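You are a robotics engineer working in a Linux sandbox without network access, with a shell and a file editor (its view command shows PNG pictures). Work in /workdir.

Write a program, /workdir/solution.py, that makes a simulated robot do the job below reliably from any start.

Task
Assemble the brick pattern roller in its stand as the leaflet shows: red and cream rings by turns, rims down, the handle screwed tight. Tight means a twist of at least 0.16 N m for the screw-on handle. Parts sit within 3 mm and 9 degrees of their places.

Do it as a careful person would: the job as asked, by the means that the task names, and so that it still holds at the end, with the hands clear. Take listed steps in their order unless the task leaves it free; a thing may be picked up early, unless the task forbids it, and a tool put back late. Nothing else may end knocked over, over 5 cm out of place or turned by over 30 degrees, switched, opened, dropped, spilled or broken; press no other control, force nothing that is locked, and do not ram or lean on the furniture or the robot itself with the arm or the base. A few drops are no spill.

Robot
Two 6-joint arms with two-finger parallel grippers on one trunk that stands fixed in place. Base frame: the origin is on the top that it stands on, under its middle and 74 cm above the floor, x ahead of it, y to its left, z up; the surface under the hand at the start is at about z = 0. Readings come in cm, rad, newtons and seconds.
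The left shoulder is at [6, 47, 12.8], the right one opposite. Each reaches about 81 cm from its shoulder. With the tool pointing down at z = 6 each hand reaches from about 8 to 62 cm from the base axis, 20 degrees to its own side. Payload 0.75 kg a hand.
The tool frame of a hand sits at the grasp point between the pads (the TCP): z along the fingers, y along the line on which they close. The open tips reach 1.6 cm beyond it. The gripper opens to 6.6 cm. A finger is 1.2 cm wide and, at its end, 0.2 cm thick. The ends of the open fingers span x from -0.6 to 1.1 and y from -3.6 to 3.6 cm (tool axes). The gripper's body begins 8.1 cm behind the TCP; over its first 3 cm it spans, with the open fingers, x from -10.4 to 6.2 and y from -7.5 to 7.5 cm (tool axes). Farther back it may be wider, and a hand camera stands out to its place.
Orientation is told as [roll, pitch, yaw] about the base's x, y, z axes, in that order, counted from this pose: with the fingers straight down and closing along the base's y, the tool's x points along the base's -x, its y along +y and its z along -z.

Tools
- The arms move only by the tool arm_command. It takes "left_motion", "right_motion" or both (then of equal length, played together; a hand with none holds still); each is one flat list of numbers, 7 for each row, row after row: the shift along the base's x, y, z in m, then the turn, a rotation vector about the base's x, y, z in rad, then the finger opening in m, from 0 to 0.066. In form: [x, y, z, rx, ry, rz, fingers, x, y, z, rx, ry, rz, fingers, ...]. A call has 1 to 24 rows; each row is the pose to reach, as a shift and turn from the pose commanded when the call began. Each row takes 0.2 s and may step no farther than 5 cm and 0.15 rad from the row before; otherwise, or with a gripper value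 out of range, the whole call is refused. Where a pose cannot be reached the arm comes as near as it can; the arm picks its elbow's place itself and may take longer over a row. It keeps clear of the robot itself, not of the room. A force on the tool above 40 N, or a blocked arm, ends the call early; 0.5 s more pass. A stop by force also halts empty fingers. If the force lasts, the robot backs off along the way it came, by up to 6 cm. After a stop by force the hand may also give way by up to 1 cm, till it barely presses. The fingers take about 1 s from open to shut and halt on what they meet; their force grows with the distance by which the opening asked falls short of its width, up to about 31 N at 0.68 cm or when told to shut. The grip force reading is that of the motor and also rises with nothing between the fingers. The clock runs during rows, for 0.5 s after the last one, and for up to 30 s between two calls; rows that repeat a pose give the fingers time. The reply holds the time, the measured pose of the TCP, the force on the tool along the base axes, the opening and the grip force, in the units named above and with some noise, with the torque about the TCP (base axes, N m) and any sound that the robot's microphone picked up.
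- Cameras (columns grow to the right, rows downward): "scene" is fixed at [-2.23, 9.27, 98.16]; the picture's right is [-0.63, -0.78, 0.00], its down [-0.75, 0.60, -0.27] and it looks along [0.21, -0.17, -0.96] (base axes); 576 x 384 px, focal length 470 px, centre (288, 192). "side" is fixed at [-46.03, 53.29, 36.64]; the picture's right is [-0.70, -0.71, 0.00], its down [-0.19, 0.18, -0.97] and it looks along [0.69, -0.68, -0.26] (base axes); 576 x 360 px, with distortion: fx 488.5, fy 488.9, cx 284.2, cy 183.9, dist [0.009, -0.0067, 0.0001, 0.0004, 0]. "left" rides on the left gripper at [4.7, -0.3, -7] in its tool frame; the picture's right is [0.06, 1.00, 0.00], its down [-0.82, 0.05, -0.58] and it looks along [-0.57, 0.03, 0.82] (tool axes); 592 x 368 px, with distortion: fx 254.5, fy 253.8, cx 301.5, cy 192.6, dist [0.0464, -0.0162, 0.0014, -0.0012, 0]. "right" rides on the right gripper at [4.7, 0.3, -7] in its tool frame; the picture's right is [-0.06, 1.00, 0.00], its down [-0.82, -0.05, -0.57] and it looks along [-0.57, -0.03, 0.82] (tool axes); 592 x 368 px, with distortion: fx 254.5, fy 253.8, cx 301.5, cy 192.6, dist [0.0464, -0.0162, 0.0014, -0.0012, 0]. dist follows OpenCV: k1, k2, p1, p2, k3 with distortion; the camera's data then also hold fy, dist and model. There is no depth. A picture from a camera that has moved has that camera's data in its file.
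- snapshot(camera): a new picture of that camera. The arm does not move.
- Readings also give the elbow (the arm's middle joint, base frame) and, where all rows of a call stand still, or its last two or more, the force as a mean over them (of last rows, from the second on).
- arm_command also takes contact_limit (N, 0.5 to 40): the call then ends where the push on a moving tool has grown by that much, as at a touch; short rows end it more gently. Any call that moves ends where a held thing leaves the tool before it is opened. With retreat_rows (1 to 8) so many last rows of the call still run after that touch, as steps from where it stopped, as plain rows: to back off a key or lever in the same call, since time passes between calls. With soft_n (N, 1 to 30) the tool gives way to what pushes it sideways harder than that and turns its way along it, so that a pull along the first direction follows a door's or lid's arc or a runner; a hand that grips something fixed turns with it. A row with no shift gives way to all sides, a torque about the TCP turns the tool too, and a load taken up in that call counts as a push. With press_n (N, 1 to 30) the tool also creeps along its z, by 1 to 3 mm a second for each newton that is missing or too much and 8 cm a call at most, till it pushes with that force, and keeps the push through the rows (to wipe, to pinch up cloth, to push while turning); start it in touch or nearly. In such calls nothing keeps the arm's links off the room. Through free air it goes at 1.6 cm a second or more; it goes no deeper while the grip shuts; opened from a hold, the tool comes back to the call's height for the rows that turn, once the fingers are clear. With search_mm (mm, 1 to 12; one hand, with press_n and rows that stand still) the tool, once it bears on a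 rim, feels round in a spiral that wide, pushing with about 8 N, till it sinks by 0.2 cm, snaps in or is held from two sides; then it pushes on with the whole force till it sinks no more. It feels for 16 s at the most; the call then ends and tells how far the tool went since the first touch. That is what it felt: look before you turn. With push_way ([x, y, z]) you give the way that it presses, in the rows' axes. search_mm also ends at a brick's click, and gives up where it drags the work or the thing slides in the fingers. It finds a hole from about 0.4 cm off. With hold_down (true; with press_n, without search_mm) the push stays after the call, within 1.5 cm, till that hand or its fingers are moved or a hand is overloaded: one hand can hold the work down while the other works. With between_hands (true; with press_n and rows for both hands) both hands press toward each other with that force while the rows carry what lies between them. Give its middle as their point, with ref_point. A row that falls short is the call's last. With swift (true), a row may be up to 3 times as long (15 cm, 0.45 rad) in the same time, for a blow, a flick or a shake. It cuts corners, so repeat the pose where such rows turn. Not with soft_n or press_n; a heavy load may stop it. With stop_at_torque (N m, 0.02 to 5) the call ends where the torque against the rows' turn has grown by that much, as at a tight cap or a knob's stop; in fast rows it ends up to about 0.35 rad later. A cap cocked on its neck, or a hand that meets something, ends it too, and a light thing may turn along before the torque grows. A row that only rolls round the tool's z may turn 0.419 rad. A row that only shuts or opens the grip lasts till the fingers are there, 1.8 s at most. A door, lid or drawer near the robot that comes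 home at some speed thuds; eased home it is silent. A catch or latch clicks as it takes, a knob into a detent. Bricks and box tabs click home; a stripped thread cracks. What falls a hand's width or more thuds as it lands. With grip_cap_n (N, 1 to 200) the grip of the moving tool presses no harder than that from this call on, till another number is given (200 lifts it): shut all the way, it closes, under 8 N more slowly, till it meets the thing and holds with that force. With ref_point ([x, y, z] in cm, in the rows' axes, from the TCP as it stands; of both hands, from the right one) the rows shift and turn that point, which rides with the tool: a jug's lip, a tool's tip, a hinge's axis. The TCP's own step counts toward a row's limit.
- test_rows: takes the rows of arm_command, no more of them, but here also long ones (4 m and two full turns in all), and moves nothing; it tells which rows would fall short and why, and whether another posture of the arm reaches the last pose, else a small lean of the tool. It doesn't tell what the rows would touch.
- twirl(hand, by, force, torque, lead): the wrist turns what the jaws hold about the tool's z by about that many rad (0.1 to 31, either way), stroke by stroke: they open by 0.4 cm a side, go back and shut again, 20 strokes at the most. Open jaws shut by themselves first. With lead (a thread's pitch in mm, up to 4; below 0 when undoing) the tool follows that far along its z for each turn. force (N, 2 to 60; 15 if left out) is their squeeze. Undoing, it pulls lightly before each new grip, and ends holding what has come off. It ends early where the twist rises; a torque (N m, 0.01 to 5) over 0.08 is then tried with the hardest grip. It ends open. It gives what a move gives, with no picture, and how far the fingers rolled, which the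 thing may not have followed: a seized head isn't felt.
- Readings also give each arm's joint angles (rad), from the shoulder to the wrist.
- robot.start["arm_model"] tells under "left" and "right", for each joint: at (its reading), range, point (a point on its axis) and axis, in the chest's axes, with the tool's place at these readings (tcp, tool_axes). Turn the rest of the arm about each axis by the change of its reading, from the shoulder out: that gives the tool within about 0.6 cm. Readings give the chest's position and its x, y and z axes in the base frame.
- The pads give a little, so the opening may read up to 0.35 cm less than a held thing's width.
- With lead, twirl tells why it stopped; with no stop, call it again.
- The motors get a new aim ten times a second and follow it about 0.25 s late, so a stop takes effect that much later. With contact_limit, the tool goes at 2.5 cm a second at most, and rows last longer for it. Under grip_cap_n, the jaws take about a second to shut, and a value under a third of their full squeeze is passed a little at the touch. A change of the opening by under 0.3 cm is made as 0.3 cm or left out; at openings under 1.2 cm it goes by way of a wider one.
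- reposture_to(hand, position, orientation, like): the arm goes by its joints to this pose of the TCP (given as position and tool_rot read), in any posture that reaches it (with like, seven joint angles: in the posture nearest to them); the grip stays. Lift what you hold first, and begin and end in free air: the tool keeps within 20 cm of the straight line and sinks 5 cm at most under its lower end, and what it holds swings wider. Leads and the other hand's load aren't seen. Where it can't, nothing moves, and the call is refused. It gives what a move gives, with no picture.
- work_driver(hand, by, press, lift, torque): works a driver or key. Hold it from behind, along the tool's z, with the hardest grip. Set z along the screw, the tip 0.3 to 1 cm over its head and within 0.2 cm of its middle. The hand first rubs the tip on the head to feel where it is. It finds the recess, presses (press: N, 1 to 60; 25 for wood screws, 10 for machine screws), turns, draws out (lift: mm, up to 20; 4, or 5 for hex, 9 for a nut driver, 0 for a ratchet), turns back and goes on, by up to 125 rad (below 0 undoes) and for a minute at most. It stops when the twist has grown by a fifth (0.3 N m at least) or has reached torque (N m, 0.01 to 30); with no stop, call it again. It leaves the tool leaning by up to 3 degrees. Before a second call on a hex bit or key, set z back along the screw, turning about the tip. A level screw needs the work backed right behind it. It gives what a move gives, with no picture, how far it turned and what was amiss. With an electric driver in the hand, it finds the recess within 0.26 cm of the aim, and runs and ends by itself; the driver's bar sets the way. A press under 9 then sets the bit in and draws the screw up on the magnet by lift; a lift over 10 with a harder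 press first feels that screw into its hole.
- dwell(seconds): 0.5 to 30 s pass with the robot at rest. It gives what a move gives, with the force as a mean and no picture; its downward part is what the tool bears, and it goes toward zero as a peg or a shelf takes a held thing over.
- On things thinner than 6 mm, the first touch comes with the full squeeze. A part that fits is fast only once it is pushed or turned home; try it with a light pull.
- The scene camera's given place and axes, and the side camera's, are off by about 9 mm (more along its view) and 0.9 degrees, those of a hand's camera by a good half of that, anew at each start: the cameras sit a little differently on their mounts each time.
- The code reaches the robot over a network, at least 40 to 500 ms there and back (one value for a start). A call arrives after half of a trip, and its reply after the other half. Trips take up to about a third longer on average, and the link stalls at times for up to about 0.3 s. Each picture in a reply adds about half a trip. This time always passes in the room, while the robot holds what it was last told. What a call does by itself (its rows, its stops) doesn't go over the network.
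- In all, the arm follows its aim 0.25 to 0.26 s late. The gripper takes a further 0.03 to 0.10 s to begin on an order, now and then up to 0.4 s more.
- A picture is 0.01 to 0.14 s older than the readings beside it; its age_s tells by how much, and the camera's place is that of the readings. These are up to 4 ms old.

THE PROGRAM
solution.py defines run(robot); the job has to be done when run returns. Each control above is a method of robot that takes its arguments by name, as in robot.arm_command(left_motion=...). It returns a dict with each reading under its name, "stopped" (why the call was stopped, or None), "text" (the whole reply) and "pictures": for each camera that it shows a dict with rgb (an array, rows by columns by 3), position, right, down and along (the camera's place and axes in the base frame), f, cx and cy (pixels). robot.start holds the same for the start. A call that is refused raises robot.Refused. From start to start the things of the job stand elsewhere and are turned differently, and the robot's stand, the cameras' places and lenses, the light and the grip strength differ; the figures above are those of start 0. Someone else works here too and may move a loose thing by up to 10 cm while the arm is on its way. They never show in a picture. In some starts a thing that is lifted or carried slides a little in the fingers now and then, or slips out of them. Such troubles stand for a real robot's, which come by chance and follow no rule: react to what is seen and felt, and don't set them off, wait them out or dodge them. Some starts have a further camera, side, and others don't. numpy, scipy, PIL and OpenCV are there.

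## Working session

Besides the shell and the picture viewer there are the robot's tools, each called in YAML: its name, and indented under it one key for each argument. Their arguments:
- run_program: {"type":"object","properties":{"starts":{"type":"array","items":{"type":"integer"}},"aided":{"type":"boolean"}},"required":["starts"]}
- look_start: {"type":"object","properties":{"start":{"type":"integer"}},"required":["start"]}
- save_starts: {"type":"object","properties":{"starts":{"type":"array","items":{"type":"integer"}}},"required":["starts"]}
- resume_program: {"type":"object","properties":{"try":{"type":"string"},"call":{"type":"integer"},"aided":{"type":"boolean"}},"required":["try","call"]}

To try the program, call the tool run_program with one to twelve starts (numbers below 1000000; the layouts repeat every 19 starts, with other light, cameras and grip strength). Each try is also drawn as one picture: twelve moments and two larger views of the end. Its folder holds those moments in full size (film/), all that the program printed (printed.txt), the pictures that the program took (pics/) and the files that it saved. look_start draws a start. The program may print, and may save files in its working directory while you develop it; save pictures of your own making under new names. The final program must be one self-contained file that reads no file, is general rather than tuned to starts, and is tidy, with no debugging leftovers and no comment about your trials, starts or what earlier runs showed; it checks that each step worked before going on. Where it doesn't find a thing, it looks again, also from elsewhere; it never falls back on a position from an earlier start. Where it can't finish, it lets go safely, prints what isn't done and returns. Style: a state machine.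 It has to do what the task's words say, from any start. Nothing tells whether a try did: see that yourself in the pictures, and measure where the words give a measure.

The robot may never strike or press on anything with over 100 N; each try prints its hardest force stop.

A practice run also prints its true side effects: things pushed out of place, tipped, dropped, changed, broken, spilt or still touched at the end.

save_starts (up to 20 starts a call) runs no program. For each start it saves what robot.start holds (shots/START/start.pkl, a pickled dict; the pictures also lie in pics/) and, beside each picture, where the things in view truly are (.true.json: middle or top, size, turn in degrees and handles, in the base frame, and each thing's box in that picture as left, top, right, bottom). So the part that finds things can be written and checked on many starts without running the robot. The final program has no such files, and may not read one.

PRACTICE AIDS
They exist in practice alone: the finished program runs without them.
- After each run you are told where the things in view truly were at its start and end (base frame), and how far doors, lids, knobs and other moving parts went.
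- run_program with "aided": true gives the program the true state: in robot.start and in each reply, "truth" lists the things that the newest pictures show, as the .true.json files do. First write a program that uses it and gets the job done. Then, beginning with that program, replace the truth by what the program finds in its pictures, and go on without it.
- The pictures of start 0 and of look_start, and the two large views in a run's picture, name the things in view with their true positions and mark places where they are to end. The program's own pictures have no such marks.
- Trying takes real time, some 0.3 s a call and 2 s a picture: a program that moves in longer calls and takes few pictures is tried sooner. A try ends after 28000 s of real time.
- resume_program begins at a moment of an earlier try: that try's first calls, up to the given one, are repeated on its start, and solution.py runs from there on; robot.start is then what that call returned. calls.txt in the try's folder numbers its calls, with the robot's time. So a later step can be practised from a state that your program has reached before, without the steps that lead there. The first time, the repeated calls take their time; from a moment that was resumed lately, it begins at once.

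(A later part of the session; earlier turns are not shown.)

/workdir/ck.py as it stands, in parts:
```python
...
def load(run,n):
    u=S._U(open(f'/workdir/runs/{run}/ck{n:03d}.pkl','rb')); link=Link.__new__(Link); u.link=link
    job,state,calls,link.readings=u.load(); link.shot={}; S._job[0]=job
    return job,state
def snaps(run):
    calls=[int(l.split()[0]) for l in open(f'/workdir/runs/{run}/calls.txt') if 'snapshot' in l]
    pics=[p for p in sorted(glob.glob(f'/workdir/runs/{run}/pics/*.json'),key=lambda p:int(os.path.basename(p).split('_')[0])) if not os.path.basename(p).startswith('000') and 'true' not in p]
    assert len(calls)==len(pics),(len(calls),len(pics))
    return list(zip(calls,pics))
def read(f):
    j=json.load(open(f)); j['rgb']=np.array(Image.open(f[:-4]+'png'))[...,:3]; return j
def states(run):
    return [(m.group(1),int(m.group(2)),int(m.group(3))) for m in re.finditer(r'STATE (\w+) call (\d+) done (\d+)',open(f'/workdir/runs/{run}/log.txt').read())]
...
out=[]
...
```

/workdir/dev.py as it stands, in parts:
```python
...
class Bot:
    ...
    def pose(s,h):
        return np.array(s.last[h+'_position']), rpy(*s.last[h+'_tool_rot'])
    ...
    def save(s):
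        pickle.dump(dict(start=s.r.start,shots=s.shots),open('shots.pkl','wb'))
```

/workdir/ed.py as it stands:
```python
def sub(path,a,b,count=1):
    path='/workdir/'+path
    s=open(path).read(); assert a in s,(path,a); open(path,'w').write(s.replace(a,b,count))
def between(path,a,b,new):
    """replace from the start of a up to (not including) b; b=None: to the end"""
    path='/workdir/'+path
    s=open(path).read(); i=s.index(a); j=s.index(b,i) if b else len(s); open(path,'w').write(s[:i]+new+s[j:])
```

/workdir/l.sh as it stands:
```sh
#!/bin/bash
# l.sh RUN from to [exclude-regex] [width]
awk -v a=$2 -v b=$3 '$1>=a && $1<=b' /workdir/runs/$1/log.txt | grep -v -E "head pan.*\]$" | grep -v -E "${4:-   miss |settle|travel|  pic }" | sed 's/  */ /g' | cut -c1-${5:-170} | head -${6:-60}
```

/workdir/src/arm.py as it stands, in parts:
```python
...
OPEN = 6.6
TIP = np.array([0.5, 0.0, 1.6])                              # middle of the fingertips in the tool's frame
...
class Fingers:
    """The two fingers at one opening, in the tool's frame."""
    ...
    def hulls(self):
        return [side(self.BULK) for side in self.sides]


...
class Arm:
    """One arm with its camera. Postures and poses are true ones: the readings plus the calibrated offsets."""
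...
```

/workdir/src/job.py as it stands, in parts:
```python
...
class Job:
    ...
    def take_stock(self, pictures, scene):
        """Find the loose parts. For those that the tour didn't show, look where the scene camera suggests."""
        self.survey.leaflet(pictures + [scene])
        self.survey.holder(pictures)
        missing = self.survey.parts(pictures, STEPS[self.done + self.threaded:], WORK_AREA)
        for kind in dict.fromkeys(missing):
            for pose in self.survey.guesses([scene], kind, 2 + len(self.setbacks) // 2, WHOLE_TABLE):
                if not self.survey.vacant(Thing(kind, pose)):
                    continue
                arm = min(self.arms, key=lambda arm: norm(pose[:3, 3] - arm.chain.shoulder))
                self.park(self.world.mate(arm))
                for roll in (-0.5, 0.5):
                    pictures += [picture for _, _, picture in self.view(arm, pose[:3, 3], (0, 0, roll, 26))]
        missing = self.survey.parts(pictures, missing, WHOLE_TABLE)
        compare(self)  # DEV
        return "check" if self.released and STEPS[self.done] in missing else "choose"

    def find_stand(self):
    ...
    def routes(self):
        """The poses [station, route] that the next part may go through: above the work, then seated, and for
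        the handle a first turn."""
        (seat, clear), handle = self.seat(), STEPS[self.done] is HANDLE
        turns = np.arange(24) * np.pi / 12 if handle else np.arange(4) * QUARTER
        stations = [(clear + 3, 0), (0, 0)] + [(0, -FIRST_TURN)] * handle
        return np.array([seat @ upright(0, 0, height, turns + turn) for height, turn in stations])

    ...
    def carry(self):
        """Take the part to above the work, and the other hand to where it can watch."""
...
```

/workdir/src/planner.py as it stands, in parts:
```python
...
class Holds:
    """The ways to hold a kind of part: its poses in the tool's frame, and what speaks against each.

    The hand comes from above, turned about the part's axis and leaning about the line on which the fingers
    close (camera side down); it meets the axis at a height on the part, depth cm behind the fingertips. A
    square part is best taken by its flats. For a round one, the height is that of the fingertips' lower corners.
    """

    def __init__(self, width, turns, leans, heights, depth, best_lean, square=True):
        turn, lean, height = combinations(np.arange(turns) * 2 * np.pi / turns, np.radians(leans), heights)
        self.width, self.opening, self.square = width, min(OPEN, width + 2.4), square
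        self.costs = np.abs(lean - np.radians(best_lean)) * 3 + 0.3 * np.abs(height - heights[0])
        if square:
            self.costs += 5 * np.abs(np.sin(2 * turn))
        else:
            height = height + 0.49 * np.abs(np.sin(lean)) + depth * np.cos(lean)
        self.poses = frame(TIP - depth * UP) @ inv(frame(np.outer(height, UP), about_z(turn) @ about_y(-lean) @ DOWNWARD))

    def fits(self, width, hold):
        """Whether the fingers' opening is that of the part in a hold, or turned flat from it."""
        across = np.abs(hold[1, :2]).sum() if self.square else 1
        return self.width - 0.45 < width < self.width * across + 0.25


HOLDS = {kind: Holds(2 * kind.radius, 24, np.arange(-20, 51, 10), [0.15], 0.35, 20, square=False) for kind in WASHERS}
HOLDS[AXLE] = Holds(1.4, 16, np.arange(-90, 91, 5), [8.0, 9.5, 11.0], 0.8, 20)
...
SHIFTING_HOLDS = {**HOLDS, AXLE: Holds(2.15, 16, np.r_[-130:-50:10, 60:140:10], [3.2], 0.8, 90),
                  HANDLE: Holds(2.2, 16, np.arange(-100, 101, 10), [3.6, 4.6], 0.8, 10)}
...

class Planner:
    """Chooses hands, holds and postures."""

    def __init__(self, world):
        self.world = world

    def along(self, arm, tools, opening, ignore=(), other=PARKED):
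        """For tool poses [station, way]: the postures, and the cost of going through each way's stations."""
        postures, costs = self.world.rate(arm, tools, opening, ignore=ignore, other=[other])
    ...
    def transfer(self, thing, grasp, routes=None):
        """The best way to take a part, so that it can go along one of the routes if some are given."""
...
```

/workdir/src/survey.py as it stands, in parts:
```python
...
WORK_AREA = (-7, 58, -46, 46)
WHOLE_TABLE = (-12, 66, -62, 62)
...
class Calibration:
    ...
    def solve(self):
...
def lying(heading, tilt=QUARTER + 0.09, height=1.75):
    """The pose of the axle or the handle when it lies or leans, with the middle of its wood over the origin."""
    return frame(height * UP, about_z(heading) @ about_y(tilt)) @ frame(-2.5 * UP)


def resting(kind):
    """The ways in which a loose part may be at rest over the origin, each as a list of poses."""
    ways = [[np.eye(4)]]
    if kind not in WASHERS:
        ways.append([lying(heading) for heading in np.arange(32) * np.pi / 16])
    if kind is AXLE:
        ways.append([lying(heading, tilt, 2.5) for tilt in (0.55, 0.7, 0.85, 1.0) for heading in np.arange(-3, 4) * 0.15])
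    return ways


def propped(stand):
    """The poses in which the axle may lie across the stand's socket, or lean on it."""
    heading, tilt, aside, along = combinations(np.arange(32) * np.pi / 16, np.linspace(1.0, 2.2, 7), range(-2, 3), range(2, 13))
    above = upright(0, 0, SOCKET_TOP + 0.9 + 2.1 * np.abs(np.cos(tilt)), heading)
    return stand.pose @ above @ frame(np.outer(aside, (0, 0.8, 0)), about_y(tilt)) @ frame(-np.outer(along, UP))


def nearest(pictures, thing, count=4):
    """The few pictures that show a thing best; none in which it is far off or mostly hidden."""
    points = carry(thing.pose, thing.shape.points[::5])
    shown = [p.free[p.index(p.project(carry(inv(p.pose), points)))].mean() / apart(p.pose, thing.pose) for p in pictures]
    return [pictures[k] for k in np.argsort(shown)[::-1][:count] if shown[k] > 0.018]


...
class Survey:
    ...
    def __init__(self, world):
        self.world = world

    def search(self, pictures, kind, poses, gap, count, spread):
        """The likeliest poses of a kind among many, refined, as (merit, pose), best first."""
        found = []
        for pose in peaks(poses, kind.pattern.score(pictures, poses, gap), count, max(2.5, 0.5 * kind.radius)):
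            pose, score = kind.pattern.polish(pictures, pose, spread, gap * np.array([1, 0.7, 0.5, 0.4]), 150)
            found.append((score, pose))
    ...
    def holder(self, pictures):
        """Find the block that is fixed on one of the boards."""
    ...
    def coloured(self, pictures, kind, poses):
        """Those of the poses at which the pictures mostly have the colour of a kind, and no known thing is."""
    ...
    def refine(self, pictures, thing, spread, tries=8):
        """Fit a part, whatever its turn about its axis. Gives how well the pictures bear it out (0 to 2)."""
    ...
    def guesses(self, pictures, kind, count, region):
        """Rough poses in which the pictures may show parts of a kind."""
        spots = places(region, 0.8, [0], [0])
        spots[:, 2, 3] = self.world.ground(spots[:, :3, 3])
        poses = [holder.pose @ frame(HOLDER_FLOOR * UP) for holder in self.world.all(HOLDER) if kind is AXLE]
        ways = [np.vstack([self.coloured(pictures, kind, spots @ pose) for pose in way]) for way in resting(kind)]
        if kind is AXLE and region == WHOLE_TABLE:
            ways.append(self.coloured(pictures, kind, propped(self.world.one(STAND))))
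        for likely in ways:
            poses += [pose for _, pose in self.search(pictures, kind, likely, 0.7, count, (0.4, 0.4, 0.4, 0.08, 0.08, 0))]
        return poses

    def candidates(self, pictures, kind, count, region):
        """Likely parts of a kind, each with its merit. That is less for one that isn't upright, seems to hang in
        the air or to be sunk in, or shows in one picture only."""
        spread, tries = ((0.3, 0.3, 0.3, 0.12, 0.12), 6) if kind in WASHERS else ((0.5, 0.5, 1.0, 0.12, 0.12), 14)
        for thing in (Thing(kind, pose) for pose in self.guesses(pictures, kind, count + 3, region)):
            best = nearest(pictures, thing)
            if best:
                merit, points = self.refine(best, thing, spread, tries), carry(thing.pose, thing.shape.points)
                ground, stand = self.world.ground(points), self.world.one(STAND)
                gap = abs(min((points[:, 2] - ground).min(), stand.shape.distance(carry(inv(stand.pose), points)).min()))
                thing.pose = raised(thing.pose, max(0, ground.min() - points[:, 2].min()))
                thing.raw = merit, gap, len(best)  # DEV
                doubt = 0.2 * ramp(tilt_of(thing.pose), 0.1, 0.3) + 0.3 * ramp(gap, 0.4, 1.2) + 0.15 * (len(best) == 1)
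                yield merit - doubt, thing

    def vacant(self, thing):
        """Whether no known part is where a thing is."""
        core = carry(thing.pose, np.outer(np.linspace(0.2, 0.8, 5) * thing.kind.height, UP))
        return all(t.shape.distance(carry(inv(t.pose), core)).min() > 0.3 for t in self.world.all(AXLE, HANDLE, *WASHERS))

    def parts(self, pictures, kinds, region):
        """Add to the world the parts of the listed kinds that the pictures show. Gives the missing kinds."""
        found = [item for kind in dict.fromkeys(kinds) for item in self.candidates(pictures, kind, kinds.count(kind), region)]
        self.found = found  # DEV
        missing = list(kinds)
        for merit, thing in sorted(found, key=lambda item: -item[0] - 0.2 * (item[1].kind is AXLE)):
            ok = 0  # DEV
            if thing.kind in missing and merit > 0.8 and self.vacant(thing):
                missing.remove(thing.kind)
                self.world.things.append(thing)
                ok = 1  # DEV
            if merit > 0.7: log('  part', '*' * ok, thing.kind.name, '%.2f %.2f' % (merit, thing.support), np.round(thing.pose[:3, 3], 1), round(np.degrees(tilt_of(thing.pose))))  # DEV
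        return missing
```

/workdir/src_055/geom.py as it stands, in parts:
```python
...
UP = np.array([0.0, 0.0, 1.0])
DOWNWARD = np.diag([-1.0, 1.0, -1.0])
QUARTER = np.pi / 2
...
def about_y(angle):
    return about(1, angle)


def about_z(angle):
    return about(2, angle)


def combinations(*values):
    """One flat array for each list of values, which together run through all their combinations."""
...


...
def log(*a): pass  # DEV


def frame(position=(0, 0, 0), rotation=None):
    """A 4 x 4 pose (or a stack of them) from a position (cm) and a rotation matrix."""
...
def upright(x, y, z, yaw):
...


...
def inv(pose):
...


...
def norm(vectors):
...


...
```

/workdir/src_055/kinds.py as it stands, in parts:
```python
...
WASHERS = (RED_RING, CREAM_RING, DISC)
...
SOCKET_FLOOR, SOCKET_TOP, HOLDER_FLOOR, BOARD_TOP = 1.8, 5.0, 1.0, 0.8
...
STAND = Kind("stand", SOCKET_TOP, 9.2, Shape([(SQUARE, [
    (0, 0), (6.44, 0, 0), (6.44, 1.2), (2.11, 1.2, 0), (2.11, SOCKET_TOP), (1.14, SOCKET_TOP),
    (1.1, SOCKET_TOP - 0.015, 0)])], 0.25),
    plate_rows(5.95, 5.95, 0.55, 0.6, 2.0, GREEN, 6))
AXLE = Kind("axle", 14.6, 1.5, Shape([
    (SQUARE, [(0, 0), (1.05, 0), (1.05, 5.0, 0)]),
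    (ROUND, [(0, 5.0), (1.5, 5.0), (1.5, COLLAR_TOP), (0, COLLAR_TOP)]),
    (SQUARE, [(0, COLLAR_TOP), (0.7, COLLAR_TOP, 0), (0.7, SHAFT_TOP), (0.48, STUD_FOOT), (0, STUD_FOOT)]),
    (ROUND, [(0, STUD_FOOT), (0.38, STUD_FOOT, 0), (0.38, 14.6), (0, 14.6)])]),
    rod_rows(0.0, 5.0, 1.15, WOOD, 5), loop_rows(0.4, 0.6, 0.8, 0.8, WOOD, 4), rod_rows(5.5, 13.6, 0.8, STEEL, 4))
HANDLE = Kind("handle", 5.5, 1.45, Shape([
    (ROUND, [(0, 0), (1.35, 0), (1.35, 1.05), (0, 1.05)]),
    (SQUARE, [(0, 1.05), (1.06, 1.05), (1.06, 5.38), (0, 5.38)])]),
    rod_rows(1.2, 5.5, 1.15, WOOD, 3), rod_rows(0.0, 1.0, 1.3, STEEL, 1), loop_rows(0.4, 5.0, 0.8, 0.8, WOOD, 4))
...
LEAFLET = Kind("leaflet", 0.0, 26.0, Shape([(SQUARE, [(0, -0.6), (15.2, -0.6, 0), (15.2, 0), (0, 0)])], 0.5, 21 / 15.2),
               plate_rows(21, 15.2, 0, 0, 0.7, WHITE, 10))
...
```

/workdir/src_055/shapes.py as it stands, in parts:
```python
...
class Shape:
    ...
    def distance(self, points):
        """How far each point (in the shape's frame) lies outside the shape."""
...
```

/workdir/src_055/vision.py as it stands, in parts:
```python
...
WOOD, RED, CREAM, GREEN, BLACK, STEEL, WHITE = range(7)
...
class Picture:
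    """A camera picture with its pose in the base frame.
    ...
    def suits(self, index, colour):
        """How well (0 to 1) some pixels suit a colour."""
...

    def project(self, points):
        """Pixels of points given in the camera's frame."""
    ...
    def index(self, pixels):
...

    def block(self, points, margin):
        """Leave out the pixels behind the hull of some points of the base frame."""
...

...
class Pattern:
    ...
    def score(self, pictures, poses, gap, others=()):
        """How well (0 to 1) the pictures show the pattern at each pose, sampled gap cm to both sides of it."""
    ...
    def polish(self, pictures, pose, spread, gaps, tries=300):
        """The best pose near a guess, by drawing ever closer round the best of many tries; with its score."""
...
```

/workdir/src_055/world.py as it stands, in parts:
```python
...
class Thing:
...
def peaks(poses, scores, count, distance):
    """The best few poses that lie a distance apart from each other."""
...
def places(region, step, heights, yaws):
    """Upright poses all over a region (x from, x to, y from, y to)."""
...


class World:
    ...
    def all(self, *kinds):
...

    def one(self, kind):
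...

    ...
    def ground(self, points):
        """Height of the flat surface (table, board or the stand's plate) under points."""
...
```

```bash
cd /workdir; export OMP_NUM_THREADS=1; cat >> ck.py <<'E'
import pickle
def round_pictures(run,k):
    """job after the k-th look_round, the hands' pictures of it, its scene picture and the first scene picture"""
    S_=snaps(run); ST=states(run)
    st=pickle.load(open(f'/workdir/runs/{run}/survey.pkl','rb'))['start']
    class L: readings=st
    fresh={s:Arm(L,s) for s in ('left','right')}
    first,last=ST[k][1],ST[k+1][1]
    job,_=load(run,last); pics=[]; scenes=[]
    for c,f in S_:
        if 'scene' in f and (not scenes or first<c<=last):
            p=Picture(read(f),120); p.pose=job.scene_pose; scenes.append(p)
        if first<c<=last and 'scene' not in f:
            arm=job.arms['right' in f]; p=Picture(read(f))
            q=arm.chain.solve(p.pose@inv(fresh[arm.side].mount))[0]
            tool=arm.chain.tool(q+arm.offsets); p.pose=tool@arm.mount
            for hull in Fingers(6.6).hulls(): p.block(carry(tool,hull),3)
            pics.append(p)
    return job,pics,scenes[-1],scenes[0]
def rounds(run,done=None): return [k for k,(s,n,d) in enumerate(states(run)[:-1]) if s=='look_round' and done in (None,d)]
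E
cat > t35.py <<'E'
from ck import *
import cv2
rows=[]
for run,c in (('056_start6015',(17.2,-19.5,2.1)),('056_start6018',(11.2,-26,2.1)),('056_start6019',(10.6,-8.9,1.5))):
    job,pics,scene,first=round_pictures(run,rounds(run,9)[0])
    t=Thing(HANDLE,frame(np.array(c)-(0,0,2.7))); N=nearest(pics[:18],t); tiles=[]
    d=np.clip(norm(scene.tone-first.tone)*1000,0,255).astype(np.uint8)
    for p,im in [(p,p.rgb) for p in N]+[(scene,scene.rgb),(scene,np.dstack([d]*3))]:
        u,v=p.project(carry(inv(p.pose),[c]))[0].astype(int); P=cv2.copyMakeBorder(im,60,60,60,60,0)
        tiles.append(cv2.resize(P[v:v+120,u:u+120],None,fx=2,fy=2,interpolation=cv2.INTER_CUBIC))
    tiles+=[0*tiles[0]]*(6-len(tiles)); rows.append(np.hstack(tiles))
Image.fromarray(np.vstack(rows)).save('/workdir/v/lh.png')
Image.fromarray(np.hstack([scene.rgb,np.dstack([d]*3)])).save('/workdir/v/lh2.png')
E
python t35.py
```

```text
(no output)
```

View /workdir/v/lh.png

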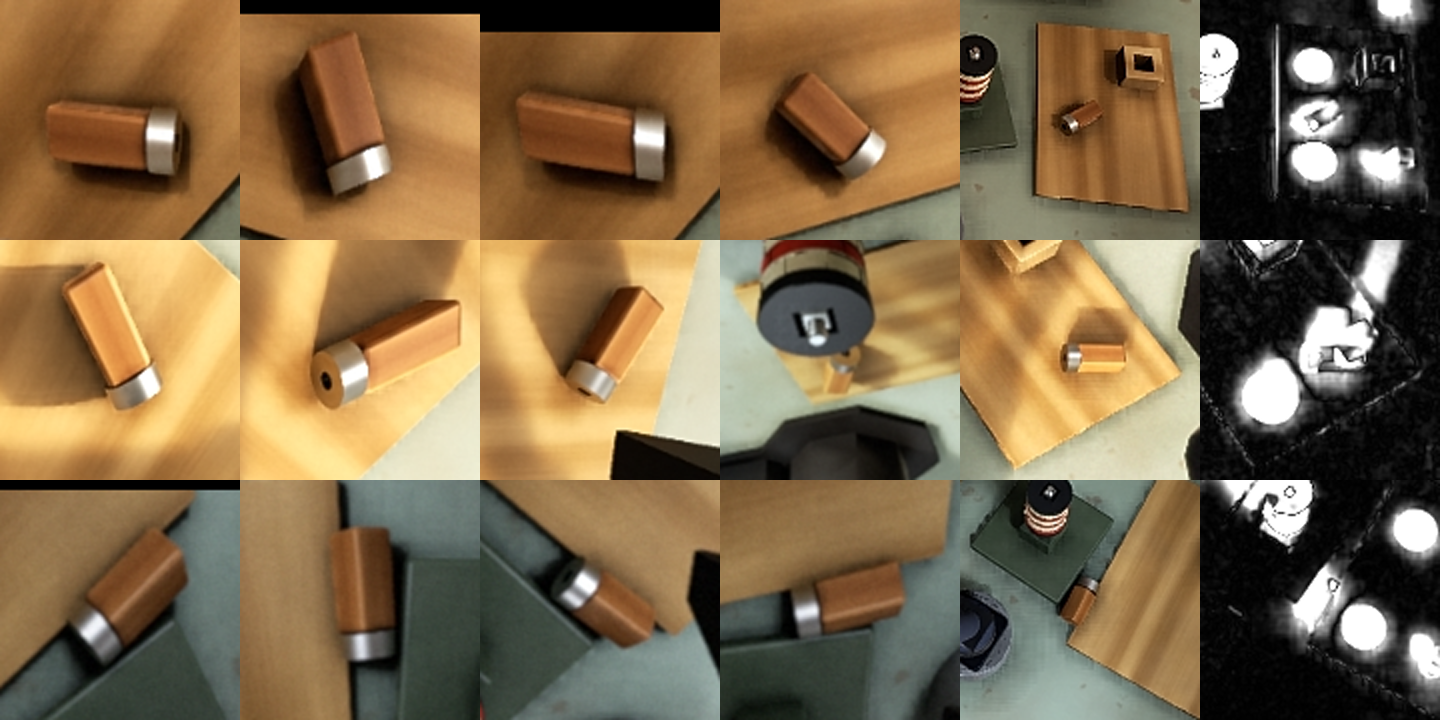

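View /workdir/v/lh2.png

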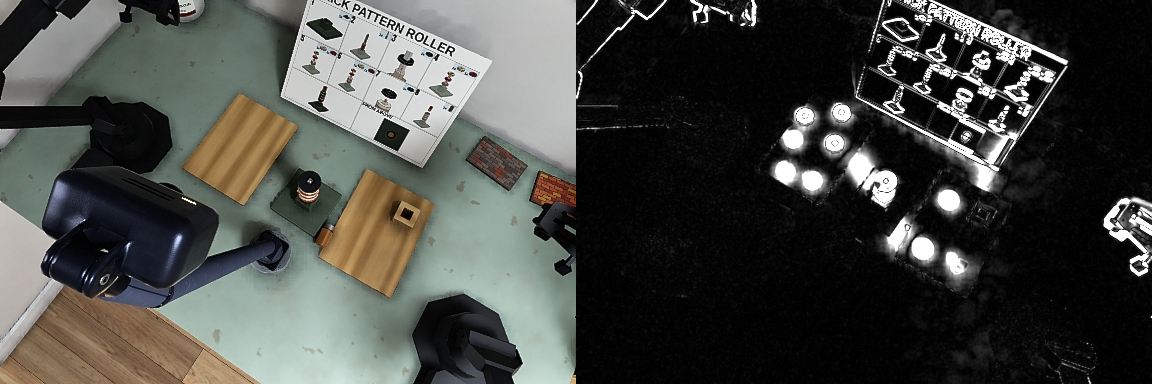

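```bash
cd /workdir; export OMP_NUM_THREADS=1; cat > t36.py <<'E'
from ck import *
for run,c in (('056_start6015',(17.2,-19.5,2.1)),('056_start6018',(11.2,-26,2.1)),('056_start6019',(10.6,-8.9,1.5))):
  for k in rounds(run,9)[:2]:
    job,pics,scene,first=round_pictures(run,k); pics=pics[:18]; sv=job.survey; w=job.world
    w.things=[t for t in w.things if t.kind is not HANDLE]
    spots=places(WORK_AREA,0.8,[0],[0]); spots[:,2,3]=w.ground(spots[:,:3,3])
    likely=np.vstack([sv.coloured(pics,HANDLE,spots@p) for p in resting(HANDLE)[1]])
    sc=HANDLE.pattern.score(pics,likely,0.7); d=norm(carry(likely,[(0,0,2.7)])[:,0]-c)
    near=d<1.2
    print(run,k,len(likely),'near',near.sum(),'best near %.2f'%(sc[near].max() if near.any() else 0),'peaks',[(p[:2,3].round().tolist(),round(float(HANDLE.pattern.score(pics,p[None],0.7)[0]),2)) for p in peaks(likely,sc,6,2.5)])
    if near.any():
        for i in np.flatnonzero(near)[np.argsort(-sc[near])[:2]]:
            p,s=HANDLE.pattern.polish(pics,likely[i],(0.4,0.4,0.4,0.08,0.08,0),0.7*np.array([1,.7,.5,.4]),150)
            t=Thing(HANDLE,p); m=sv.refine(nearest(pics,t),t,(0.5,0.5,1.0,0.12,0.12),14)
            print('   polish %.2f merit %.2f sup %.2f'%(s,m,t.support),t.pose[:3,2:].T.round(2).tolist(),'y.z %.2f'%t.pose[2,1], 'plan %.1f %.1f'%(job.planner.transfer(t,HOLDS[HANDLE],job.routes()).cost,job.planner.transfer(t,SHIFTING_HOLDS[HANDLE]).cost))
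E
time python t36.py
```

```text
056_start6015 95 54363 near 206 best near 0.24 peaks [([46.0, -45.0], 0.48), ([45.0, -42.0], 0.4), ([47.0, -32.0], 0.39), ([47.0, -41.0], 0.37), ([52.0, -46.0], 0.33), ([53.0, -40.0], 0.32)]
   polish 0.21 merit 0.78 sup 0.40 [[0.77, -0.59, -0.23], [16.12, -17.15, 1.98]] y.z 0.45 plan inf inf
   polish 0.18 merit 0.98 sup 0.52 [[0.6, -0.8, -0.09], [16.51, -16.98, 2.6]] y.z 0.15 plan 10.0 5.5
056_start6015 98 51496 near 206 best near 0.26 peaks [([45.0, -43.0], 0.48), ([47.0, -46.0], 0.44), ([45.0, -40.0], 0.43), ([52.0, -45.0], 0.39), ([48.0, -38.0], 0.39), ([52.0, -42.0], 0.34)]
   polish 0.16 merit 1.20 sup 0.66 [[0.6, -0.79, -0.09], [16.31, -17.2, 2.15]] y.z 0.05 plan inf 7.7
   polish 0.17 merit 0.60 sup 0.27 [[0.44, 0.9, -0.04], [16.53, -21.98, 2.28]] y.z -0.07 plan 9.7 5.7
056_start6018 77 44194 near 188 best near 0.38 peaks [([12.0, -24.0], 0.38), ([9.0, -30.0], 0.32), ([8.0, -24.0], 0.29), ([32.0, -31.0], 0.27), ([13.0, -29.0], 0.25), ([14.0, -33.0], 0.25)]
   polish 0.30 merit 1.27 sup 0.70 [[-0.47, -0.88, -0.05], [11.91, -24.48, 2.13]] y.z 0.04 plan inf inf
   polish 0.31 merit 1.27 sup 0.71 [[-0.47, -0.88, -0.05], [11.91, -24.48, 2.13]] y.z 0.05 plan inf inf
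056_start6018 79 46118 near 178 best near 0.37 peaks [([45.0, -39.0], 0.37), ([12.0, -24.0], 0.37), ([10.0, -31.0], 0.35), ([12.0, -29.0], 0.34), ([44.0, -43.0], 0.34), ([32.0, -31.0], 0.34)]
   polish 0.33 merit 1.35 sup 0.73 [[-0.48, -0.87, -0.05], [11.97, -24.53, 2.22]] y.z 0.05 plan inf inf
   polish 0.33 merit 1.36 sup 0.73 [[-0.49, -0.87, -0.05], [11.97, -24.53, 2.23]] y.z 0.05 plan inf inf
056_start6019 87 46204 near 186 best near 0.43 peaks [([13.0, -7.0], 0.43), ([6.0, -10.0], 0.4), ([13.0, -10.0], 0.39), ([7.0, -7.0], 0.36), ([46.0, -34.0], 0.35), ([48.0, -44.0], 0.34)]
   polish 0.29 merit 0.78 sup 0.35 [[-0.89, -0.46, -0.05], [12.56, -7.15, 1.67]] y.z -0.68 plan inf inf
   polish 0.31 merit 0.87 sup 0.46 [[-1.0, -0.08, 0.05], [12.91, -7.94, 1.57]] y.z 0.01 plan inf inf
056_start6019 89 43801 near 182 best near 0.40 peaks [([13.0, -9.0], 0.4), ([6.0, -10.0], 0.37), ([12.0, -7.0], 0.36), ([7.0, -7.0], 0.35), ([55.0, -44.0], 0.33), ([22.0, -18.0], 0.3)]
   polish 0.28 merit 1.31 sup 0.66 [[-1.0, -0.08, -0.01], [13.03, -8.62, 1.62]] y.z 0.66 plan inf inf
   polish 0.29 merit 1.31 sup 0.66 [[-1.0, -0.08, -0.01], [13.03, -8.62, 1.61]] y.z 0.66 plan inf inf
real	0m25.423s
user	0m25.076s
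sys	0m0.280s
```

```bash
cd /workdir; export OMP_NUM_THREADS=1; cat > t37.py <<'E'
from ck import *
R=[]
for f in sorted(glob.glob('/workdir/runs/0[45]*/log.txt')):
    run=f.split('/')[-2]
    try:
        st=states(run)
        if st[0][0]!='get_bearings': continue
        job,_=load(run,st[1][1])
    except Exception as e: continue
    w=job.world; a=w.one(AXLE); L=w.one(LEAFLET)
    if a is None: print(run,'no axle'); continue
    core=carry(a.pose,np.outer(np.linspace(.2,.8,5)*14.6,UP))
    R.append((round(float(L.shape.distance(carry(inv(L.pose),core)).min()),2),run))
print(len(R),sorted(R)[:12])
E
python t37.py; ./l.sh 056_start6011 60 260 "   miss |settle|travel|  pic " | grep -E "axle|TROUBLE|holder"
```

```text
056_start6011 no axle
81 [(0.5, '041_start3017'), (0.51, '056_start6010'), (0.79, '040_start3000'), (0.9, '046_start5012'), (0.96, '043_start4007'), (0.97, '055_start6002'), (1.06, '056_start6021'), (1.07, '040_start3006'), (1.14, '047_start5001'), (1.19, '046_start5002'), (1.27, '046_start5014'), (1.29, '041_start3019')]
73 holder [0.53, 0.18, 0.22, 0.14]
174 TROUBLE no axle is within sight and reach -> look_round
```

```bash
cd /workdir; export OMP_NUM_THREADS=1; ./l.sh 056_start6011 60 420 "   miss |settle|travel|  pic " | grep -E "part |TROUBLE|calib" | cut -c1-140; cat > t38.py <<'E'
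from ck import *
import cv2
run='056_start6011'; c=np.array((37.1,-24.8,8.1))
job,pics,scene,first=round_pictures(run,0); sv=job.survey; w=job.world
print(len(pics))
t=Thing(AXLE,upright(37.1,-24.8,0.8,0.23)); N=nearest(pics[:18],t); tiles=[]
for p in N+nearest(pics[18:],t,2)+[scene]:
    u,v=p.project(carry(inv(p.pose),[c]))[0].astype(int); P=cv2.copyMakeBorder(p.rgb,200,200,200,200,0)
    tiles.append(P[v+100:v+300,u+100:u+300])
Image.fromarray(np.hstack(tiles)).save('/workdir/v/lh.png')
for P in (pics[:18],pics):
    spots=places(WORK_AREA,0.8,[0],[0]); spots[:,2,3]=w.ground(spots[:,:3,3])
    likely=sv.coloured(P,AXLE,spots); sc=AXLE.pattern.score(P,likely,0.7); near=norm(likely[:,:2,3]-c[:2])<1.0
    print(near.sum(),sc[near],likely[near][:,:3,3],[(p[:2,3].round().tolist(),round(float(AXLE.pattern.score(P,p[None],0.7)[0]),2)) for p in peaks(likely,sc,6,2.5)])
    for _ in range(3):
        t=Thing(AXLE,upright(37.1,-24.8,0.8,0)); print('  merit %.2f'%sv.refine(nearest(P,t),t,(0.5,0.5,1.0,0.12,0.12),14),t.pose[:3,3],len(nearest(P,t)))
E
python t38.py
```

```text
73 calibration [3, 3, 2, 3, 3, 3, 3, 3, 3, 3, 3, 2, 2, 3, 3, 3, 3, 3] [1.1 1.1 0.5 1.2 1.7 0.2 1.1 3. 0.9 2.2 0. 1.2 5.5 1.4 1.1 5.1 0.9 1.4
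73 part * red ring 1.31 0.61 [22.7 29.3 0.6] 4
73 part red ring 1.31 0.60 [22.7 29.3 0.6] 4
73 part * red ring 1.30 0.61 [12.2 26.7 0.6] 2
73 part * cream ring 1.29 0.58 [32.6 17.1 0.9] 2
73 part * cream ring 1.27 0.55 [25. 19.1 0.9] 4
73 part red ring 1.25 0.58 [12.2 26.7 0.7] 2
73 part * handle 1.24 0.64 [ 16.5 -23.1 0.9] 1
73 part * end disc 1.24 0.58 [ 16.3 -14.1 0.8] 1
73 part handle 1.24 0.64 [ 16.5 -23. 0.9] 1
73 part * red ring 1.23 0.56 [15.6 17. 0.9] 2
73 part * cream ring 1.22 0.65 [37.2 31.2 0.9] 16
73 part * end disc 1.16 0.52 [ 30.3 -14. 0.9] 2
174 TROUBLE no axle is within sight and reach -> look_round
274 part * red ring 1.41 0.67 [22.6 29.5 0.7] 5
274 part red ring 1.40 0.67 [22.6 29.4 0.7] 5
274 part red ring 1.40 0.66 [22.6 29.4 0.7] 5
274 part * red ring 1.38 0.67 [12.3 26.7 0.7] 3
274 part * end disc 1.37 0.65 [ 16.3 -14.1 0.9] 2
274 part red ring 1.37 0.67 [12.3 26.7 0.7] 3
274 part * end disc 1.31 0.61 [ 30.3 -14. 0.9] 1
274 part * cream ring 1.26 0.54 [25. 19.2 1.1] 3
274 part * cream ring 1.25 0.53 [32.7 17.2 1.1] 4
274 part * red ring 1.23 0.55 [15.5 17. 1. ] 4
274 part * cream ring 1.19 0.62 [37.2 31.2 0.8] 16
274 part * handle 1.08 0.52 [ 16.4 -22.8 0.9] 3
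372 part * axle 1.00 0.57 [ 36.9 -24.6 0.8] 0
36
5 [0.299 0.259 0.308 0.246 0.186] [[ 36.2 -24.4   0.8]
 [ 37.  -25.2   0.8]
 [ 37.  -24.4   0.8]
 [ 37.8 -25.2   0. ]
 [ 37.8 -24.4   0. ]] [([17.0, -24.0], 0.35), ([35.0, -24.0], 0.33), ([30.0, -19.0], 0.26), ([38.0, -25.0], 0.25), ([35.0, 20.0], 0.22), ([36.0, -18.0], 0.22)]
  merit 0.90 [ 36.822 -24.768   0.869] 4
  merit 0.90 [ 36.821 -24.768   0.866] 4
  merit 0.90 [ 36.822 -24.768   0.869] 4
6 [0.418 0.418 0.408 0.393 0.258 0.251] [[ 36.2 -25.2   0.8]
 [ 36.2 -24.4   0.8]
 [ 37.  -25.2   0.8]
 [ 37.  -24.4   0.8]
 [ 37.8 -25.2   0. ]
 [ 37.8 -24.4   0. ]] [([36.0, -24.0], 0.42), ([16.0, -23.0], 0.39), ([53.0, -38.0], 0.32), ([13.0, -15.0], 0.31), ([35.0, 20.0], 0.22), ([30.0, -19.0], 0.22)]
  merit 0.87 [ 36.764 -24.755   0.662] 4
  merit 0.87 [ 36.764 -24.755   0.662] 4
  merit 0.87 [ 36.764 -24.755   0.662] 4
```

View /workdir/v/lh.png

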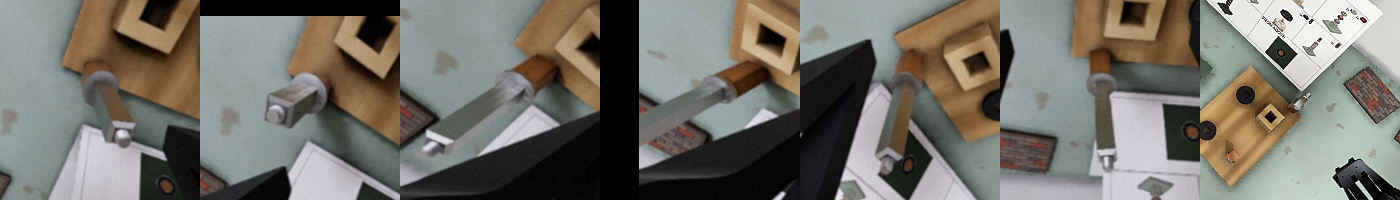

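```bash
cd /workdir; export OMP_NUM_THREADS=1; cat > e.py <<'E'
from ed import *
# --- survey
sub('src/survey.py','''    if kind not in WASHERS:
        ways.append([lying(heading) for heading in np.arange(32) * np.pi / 16])
''','''    if kind not in WASHERS:
        ways.append([lying(heading, height=1.75 if kind is AXLE else 1.35) for heading in np.arange(32) * np.pi / 16])
''')
between('src/survey.py','def propped(stand)','def nearest(','''def propped(stand):
    """The poses in which the axle may be left on the stand's socket: across it or leaning on it, and wedged in its mouth."""
    heading, tilt, aside, along = combinations(np.arange(32) * np.pi / 16, np.linspace(1.0, 2.2, 7), range(-2, 3), range(2, 13))
    above = upright(0, 0, SOCKET_TOP + 0.9 + 2.1 * np.abs(np.cos(tilt)), heading)
    across = above @ frame(np.outer(aside, (0, 0.8, 0)), about_y(tilt)) @ frame(-np.outer(along, UP))
    heading, tilt = combinations(np.arange(16) * np.pi / 8, (0, 0.1, 0.2, 0.3))
    return [stand.pose @ across, stand.pose @ frame((SOCKET_TOP - 0.6) * UP, about_z(heading) @ about_y(tilt))]


''')
sub('src/survey.py','''        self.world = world

    def search(self, pictures, kind, poses, gap, count, spread):
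        """The likeliest poses of a kind among many, refined, as (merit, pose), best first."""
        found = []
        for pose in peaks(poses, kind.pattern.score(pictures, poses, gap), count, max(2.5, 0.5 * kind.radius)):
''','''        self.world, self.reference, self.unchanged = world, None, None

    def remember(self, scene):
        """Keep the first picture of the scene in which all parts were known, with them struck out."""
        if self.reference is None:
            self.reference = scene
            for thing in self.world.all(AXLE, HANDLE, *WASHERS):
                scene.block(carry(thing.pose, thing.shape.points), 6)

    def compare(self, scene):
        """Note where a new picture of the scene is as the one kept."""
        if self.reference is not None:
            change = cv2.dilate(cv2.blur(norm(scene.tone - self.reference.tone), (3, 3)), np.ones((7, 7)))
            self.unchanged = self.reference.free * (change < 0.1)

    def unlikely(self, kind, poses):
        """1 for the poses of a kind at which there was no part before and nothing has changed, else 0."""
        if self.unchanged is None:
            return np.zeros(len(poses))
        middles = carry(inv(self.reference.pose) @ poses, [(0, 0, min(2.7, kind.height))])[:, 0]
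        return self.unchanged[self.reference.index(self.reference.project(middles))]

    def search(self, pictures, kind, poses, gap, count, spread, weights=1.0):
        """The likeliest poses of a kind among many, refined, as (merit, pose), best first."""
        found = []
        for pose in peaks(poses, weights * kind.pattern.score(pictures, poses, gap), count, max(2.5, 0.5 * kind.radius)):
''')
sub('src/survey.py','''            ways.append(self.coloured(pictures, kind, propped(self.world.one(STAND))))
        for likely in ways:
            poses += [pose for _, pose in self.search(pictures, kind, likely, 0.7, count, (0.4, 0.4, 0.4, 0.08, 0.08, 0))]
''','''            ways += [self.coloured(pictures, kind, way) for way in propped(self.world.one(STAND))]
        for way in ways:
            weights = 1 - 0.6 * self.unlikely(kind, way)
            poses += [pose for _, pose in self.search(pictures, kind, way, 0.7, count, (0.4, 0.4, 0.4, 0.08, 0.08, 0), weights)]
''')
sub('src/survey.py','''        the air or to be sunk in, or shows in one picture only."""''','''        the air or to be sunk in, shows in one picture only, or is where nothing has changed."""''')
sub('src/survey.py','''                yield merit - doubt, thing
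''','''                yield merit - doubt - 0.3 * self.unlikely(kind, thing.pose[None])[0], thing
''')
between('src/survey.py','''        """Whether no known part is where a thing is."""''','''    def parts(''','''        """Whether neither a known part nor the leaflet is where a thing is."""
        core = carry(thing.pose, np.outer(np.linspace(0.2, 0.8, 5) * thing.kind.height, UP))
        return all(t.shape.distance(carry(inv(t.pose), core)).min() > (0.1 if t.kind is LEAFLET else 0.3)
                   for t in self.world.all(LEAFLET, AXLE, HANDLE, *WASHERS))

''')
# --- job
sub('src/job.py','''        self.survey.holder(pictures)
''','''        self.survey.holder(pictures)
        self.survey.compare(scene)
''')
sub('src/job.py','''        missing = self.survey.parts(pictures, missing, WHOLE_TABLE)
''','''        missing = self.survey.parts(pictures, missing, WHOLE_TABLE)
        if not missing:
            self.survey.remember(scene)
''')
# --- planner
between('src/planner.py','''    close (camera side down); it meets''','''        if square:''','''    close (camera side down); it meets the axis at a height on the part and at a depth behind the fingertips, best
    at the first ones. A square part is best taken by its flats. For a round one, the height is that of the
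    fingertips' lower corners.
    """

    def __init__(self, width, turns, leans, heights, depths, best_lean, square=True):
        turn, lean, height, depth = combinations(np.arange(turns) * 2 * np.pi / turns, np.radians(leans), heights, depths)
        self.width, self.opening, self.square = width, min(OPEN, width + 2.4), square
        self.costs = np.abs(lean - np.radians(best_lean)) * 3 + 0.3 * np.abs(height - heights[0]) + 2 * (depths[0] - depth)
''')
sub('src/planner.py','frame(TIP - depth * UP) @ inv(frame(np.outer(height, UP), about_z(turn) @ about_y(-lean) @ DOWNWARD))',
 'frame(TIP - np.outer(depth, UP)) @ inv(frame(np.outer(height, UP), axes))')
sub('src/planner.py','''        self.poses = frame(TIP''','''        axes = about_z(turn) @ about_y(-lean) @ DOWNWARD
        self.poses = frame(TIP''')
between('src/planner.py','HOLDS = {kind','class Planner','''HOLDS = {kind: Holds(2 * kind.radius, 24, np.arange(-20, 51, 10), [0.15], [0.35], 20, square=False) for kind in WASHERS}
HOLDS[AXLE] = Holds(1.4, 16, np.arange(-90, 91, 5), [8.0, 9.5, 11.0], [0.8], 20)
HOLDS[HANDLE] = Holds(2.2, 4, np.arange(-100, 101, 5), [3.6], [1.3, 0.6], 10)
SHIFTING_HOLDS = {**HOLDS, AXLE: Holds(2.15, 16, np.r_[-130:-50:10, 60:140:10], [3.2], [0.8], 90),
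                  HANDLE: Holds(2.2, 16, np.arange(-140, 141, 10), [3.4, 4.6], [0.6, 0.1], 10)}
TURNING_HOLDS = Holds(2.2, 1, np.arange(-50, 51, 5), [3.8], [1.3], 0)


''')
E
python e.py; python build.py; cat > t39.py <<'E'
from ck import *
import sys
for run,kind,done in (('056_start6015',HANDLE,9),('056_start6018',HANDLE,9),('056_start6019',HANDLE,9),('056_start6010',HANDLE,9),('056_start6013',HANDLE,9),('056_start6014',AXLE,0))[int(sys.argv[1])::3]:
  j0,_=load(run,states(run)[1][1])
  for k in rounds(run,done)[:3]:
    job,pics,scene,first=round_pictures(run,k); sv=job.survey; w=job.world
    sv.reference=sv.unchanged=None; sv.world=j0.world; sv.remember(first); sv.world=w; sv.compare(scene)
    w.things=[t for t in w.things if t.kind is not kind]; out.clear()
    missing=sv.parts(pics[:18],[kind],WORK_AREA); n=len(missing)
    missing=sv.parts(pics,missing,WHOLE_TABLE)
    print(run,k,'missing',n,len(missing),'|'.join(o[6:] for o in out[:4]))
    for t in w.all(kind):
        P=job.planner.transfer(t,HOLDS[kind],job.routes()),job.planner.transfer(t,SHIFTING_HOLDS[kind])
        print('     plan',[(round(float(p.cost),1),p.arm.side,round(np.degrees(np.arccos(-p.hold[2,2])))) for p in P])
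E
nproc; for k in 0 1 2; do python t39.py $k > /tmp/o$k.txt 2>&1 & done; wait; cat /tmp/o[012].txt | sed 's/  */ /g' | cut -c1-220
```

```text
2137 lines
1
056_start6015 95 missing 1 0 * handle 0.88 0.60 [ 48.2 -34.9 2.2] 100| handle 0.76 0.45 [ 17.8 -19. 1.1] 10
 plan [(inf, 'left', 100), (10.1, 'right', 120)]
056_start6015 98 missing 1 1 
056_start6015 100 missing 1 1 
056_start6010 93 missing 0 0 * handle 1.06 0.65 [ 17.3 -14.3 2. ] 95| handle 0.81 0.59 [ 23.5 -12.8 1.3] 83
 plan [(inf, 'left', 100), (10.5, 'right', 60)]
056_start6010 95 missing 0 0 * handle 1.10 0.67 [ 17.3 -14.2 2.3] 96
 plan [(inf, 'left', 100), (9.6, 'right', 60)]
056_start6010 97 missing 0 0 * handle 1.11 0.70 [ 17.3 -14.2 2.2] 97| handle 0.89 0.67 [ 23.5 -12.8 1.3] 82
 plan [(inf, 'left', 100), (10.0, 'right', 60)]
056_start6018 77 missing 0 0 * handle 1.07 0.71 [ 11.9 -24.5 2.2] 93| handle 1.07 0.71 [ 11.9 -24.5 2.2] 93| handle 0.85 0.58 [ 9. -30.3 2.1] 90
 plan [(inf, 'left', 100), (10.8, 'right', 120)]
056_start6018 79 missing 0 0 * handle 1.14 0.71 [ 12. -24.6 2.3] 93| handle 0.90 0.62 [ 9. -30.4 2.3] 92| handle 0.72 0.36 [ 12.4 -26.5 0.9] 6
 plan [(inf, 'left', 100), (11.0, 'right', 80)]
056_start6018 81 missing 1 0 handle 0.79 0.41 [ 12.1 -24.6 0.9] 5| handle 0.77 0.58 [ 8.9 -30.2 2.1] 89| * handle 0.89 0.76 [ 45.5 -52.3 2.4] 97
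 plan [(8.3, 'right', 80), (5.6, 'right', 80)]
056_start6013 91 missing 1 1 handle 0.71 0.51 [ 23. -19.2 2.2] 92
056_start6013 95 missing 1 1 handle 0.76 0.53 [ 22.7 -19.2 2.1] 81
056_start6013 98 missing 0 0 * handle 0.82 0.58 [ 23. -19.3 2.2] 93
 plan [(9.8, 'right', 90), (6.8, 'right', 90)]
056_start6019 87 missing 0 0 * handle 1.05 0.64 [13. -8.6 1.5] 89| handle 0.86 0.49 [12.9 -8.2 1.5] 90| handle 0.77 0.53 [ 6.6 -9.2 1.5] 89
 plan [(inf, 'left', 100), (inf, 'left', 140)]
056_start6019 89 missing 0 0 * handle 1.10 0.66 [13. -8.6 1.6] 90| handle 0.82 0.54 [ 6.6 -9.1 1.5] 88
 plan [(inf, 'left', 100), (inf, 'left', 140)]
056_start6019 91 missing 0 0 * handle 1.05 0.64 [13. -8.7 1.5] 91| handle 1.05 0.64 [13. -8.7 1.5] 91| handle 0.78 0.52 [ 6.6 -9.1 1.5] 87
 plan [(inf, 'left', 100), (17.1, 'right', 110)]
Traceback (most recent call last):
 File "/workdir/t39.py", line 10, in <module>
 missing=sv.parts(pics,missing,WHOLE_TABLE)
 File "/workdir/solution.py", line 1275, in parts
 found = [item for kind in dict.fromkeys(kinds) for item in self.candidates(pictures, kind, kinds.count(kind), region)]
 ~~~~~~~~~~~~~~~^^^^^^^^^^^^^^^^^^^^^^^^^^^^^^^^^^^^^^^^^^^
 File "/workdir/solution.py", line 1256, in candidates
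 for thing in (Thing(kind, pose) for pose in self.guesses(pictures, kind, count + 3, region)):
 ~~~~~~~~~~~~^^^^^^^^^^^^^^^^^^^^^^^^^^^^^^^^^^^
 File "/workdir/solution.py", line 1246, in guesses
 ways += [self.coloured(pictures, kind, way) for way in propped(self.world.one(STAND))]
 ~~~~~~~^^^^^^^^^^^^^^^^^^^^^^^
 File "/workdir/solution.py", line 1110, in propped
 return [stand.pose @ across, stand.pose @ frame((SOCKET_TOP - 0.6) * UP, about_z(heading) @ about_y(tilt))]
 ~~~~~^^^^^^^^^^^^^^^^^^^^^^^^^^^^^^^^^^^^^^^^^^^^^^^^^^^^^^^^^^^
 File "/workdir/solution.py", line 63, in frame
 pose[..., :3, :3] = rotation[..., :3, :3]
 ~~~~^^^^^^^^^^^^^
ValueError: could not broadcast input array from shape (64,3,3) into shape (3,3)
```

```bash
cd /workdir; export OMP_NUM_THREADS=1; sed -n 1,124p src/geom.py | grep -n -A12 "^def frame"; cat > t40.py <<'E'
from ck import *
for run,foot,ax in (('056_start6015',(16.31,-17.2,2.15),(0.6,-0.79,-0.05)),('056_start6013',(23,-19.25,2.2),None)):
    job,pics,scene,first=round_pictures(run,rounds(run,9)[1]); sv=job.survey; w=job.world; pics=pics[:18]
    j0,_=load(run,states(run)[1][1]); sv.reference=sv.unchanged=None; sv.world=j0.world; sv.remember(first); sv.world=w; sv.compare(scene)
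    w.things=[t for t in w.things if t.kind is not HANDLE]
    print([ (g[:3,3].round(1).tolist(),g[:2,2].round(1).tolist(),round(float(HANDLE.pattern.score(pics,g[None],0.35)[0]),2)) for g in sv.guesses(pics,HANDLE,4,WORK_AREA)])
    if ax is None: continue
    t=Thing(HANDLE,frame(foot,about_z(np.arctan2(ax[1],ax[0]))@about_y(QUARTER+.05))); N=nearest(pics,t)
    print(sv.refine(N,t,(.3,.3,.3,.05,.05)),t.support,t.pose[:3,2:].T.round(2),[round(float(HANDLE.pattern.score(P,t.pose[None],g)[0]),2) for P in (pics,N) for g in (0.35,0.7)])
    for p in N:
        at=p.index(p.project(carry(inv(p.pose)@t.pose,[(0,0,3),(0,0,4.5),(0,0,.5),(0,2.2,3),(0,-2.2,3),(2.2,0,3),(-2.2,0,3)])))
        print(p.redness[at].round(2),p.suits(at,WOOD).round(1),p.suits(at,STEEL).round(1)[2])
E
python t40.py
```

```text
49:def frame(position=(0, 0, 0), rotation=None):
50-    """A 4 x 4 pose (or a stack of them) from a position (cm) and a rotation matrix."""
51-    pose = np.tile(np.eye(4), np.shape(position)[:-1] + (1, 1))
52-    pose[..., :3, 3] = position
53-    if rotation is not None:
54-        pose[..., :3, :3] = rotation[..., :3, :3]
55-    return pose
56-
57-
58-def upright(x, y, z, yaw):
59-    return frame(np.stack(np.broadcast_arrays(x, y, z, yaw)[:3], -1), about_z(yaw))
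60-
61-
[([41.2, 7.3, 0.3], [-0.1, 0.1], 0.19), ([19.0, -20.6, -0.2], [-0.0, -0.0], 0.13), ([25.8, -23.6, 0.4], [0.1, -0.1], 0.11), ([18.7, -17.3, -0.1], [0.1, -0.1], 0.1), ([18.1, -23.4, 2.1], [0.4, 0.9], 0.24), ([15.0, -18.5, 2.0], [1.0, -0.1], 0.19), ([16.9, -22.1, 2.4], [0.4, 0.9], 0.21), ([23.9, -23.3, 3.2], [1.0, -0.1], 0.15)]
1.1638813754588166 0.6326402145605322 [[  0.6   -0.8   -0.06]
 [ 16.26 -17.13   1.98]] [0.15, 0.2, 0.23, 0.27]
[0.56 0.58 0.12 0.65 0.36 0.54 0.54] [1. 1. 0. 1. 1. 1. 1.] 1.0
[0.56 0.57 0.21 0.66 0.36 0.53 0.56] [1.  1.  0.6 1.  1.  1.  1. ] 0.8
[0.57 0.55 0.02 0.47 0.38 0.59 0.58] [1. 1. 0. 1. 1. 1. 1.] 1.0
[0.57 0.56 0.53 0.7  0.36 0.53 0.55] [1. 1. 1. 1. 1. 1. 1.] 0.0
[([21.1, -17.8, 0.6], [-0.0, -0.1], 0.13), ([34.6, -24.4, 0.9], [-0.0, 0.2], 0.12), ([39.6, -27.1, 0.6], [-0.2, 0.0], 0.11), ([18.6, -17.9, -0.2], [0.1, 0.1], 0.09), ([40.7, -27.4, 1.3], [0.1, -1.0], 0.24), ([38.8, -24.0, 3.2], [-1.0, -0.0], 0.22), ([16.4, -20.4, 1.7], [0.7, 0.7], 0.17), ([16.3, -12.9, 1.6], [0.6, -0.8], 0.17)]
```

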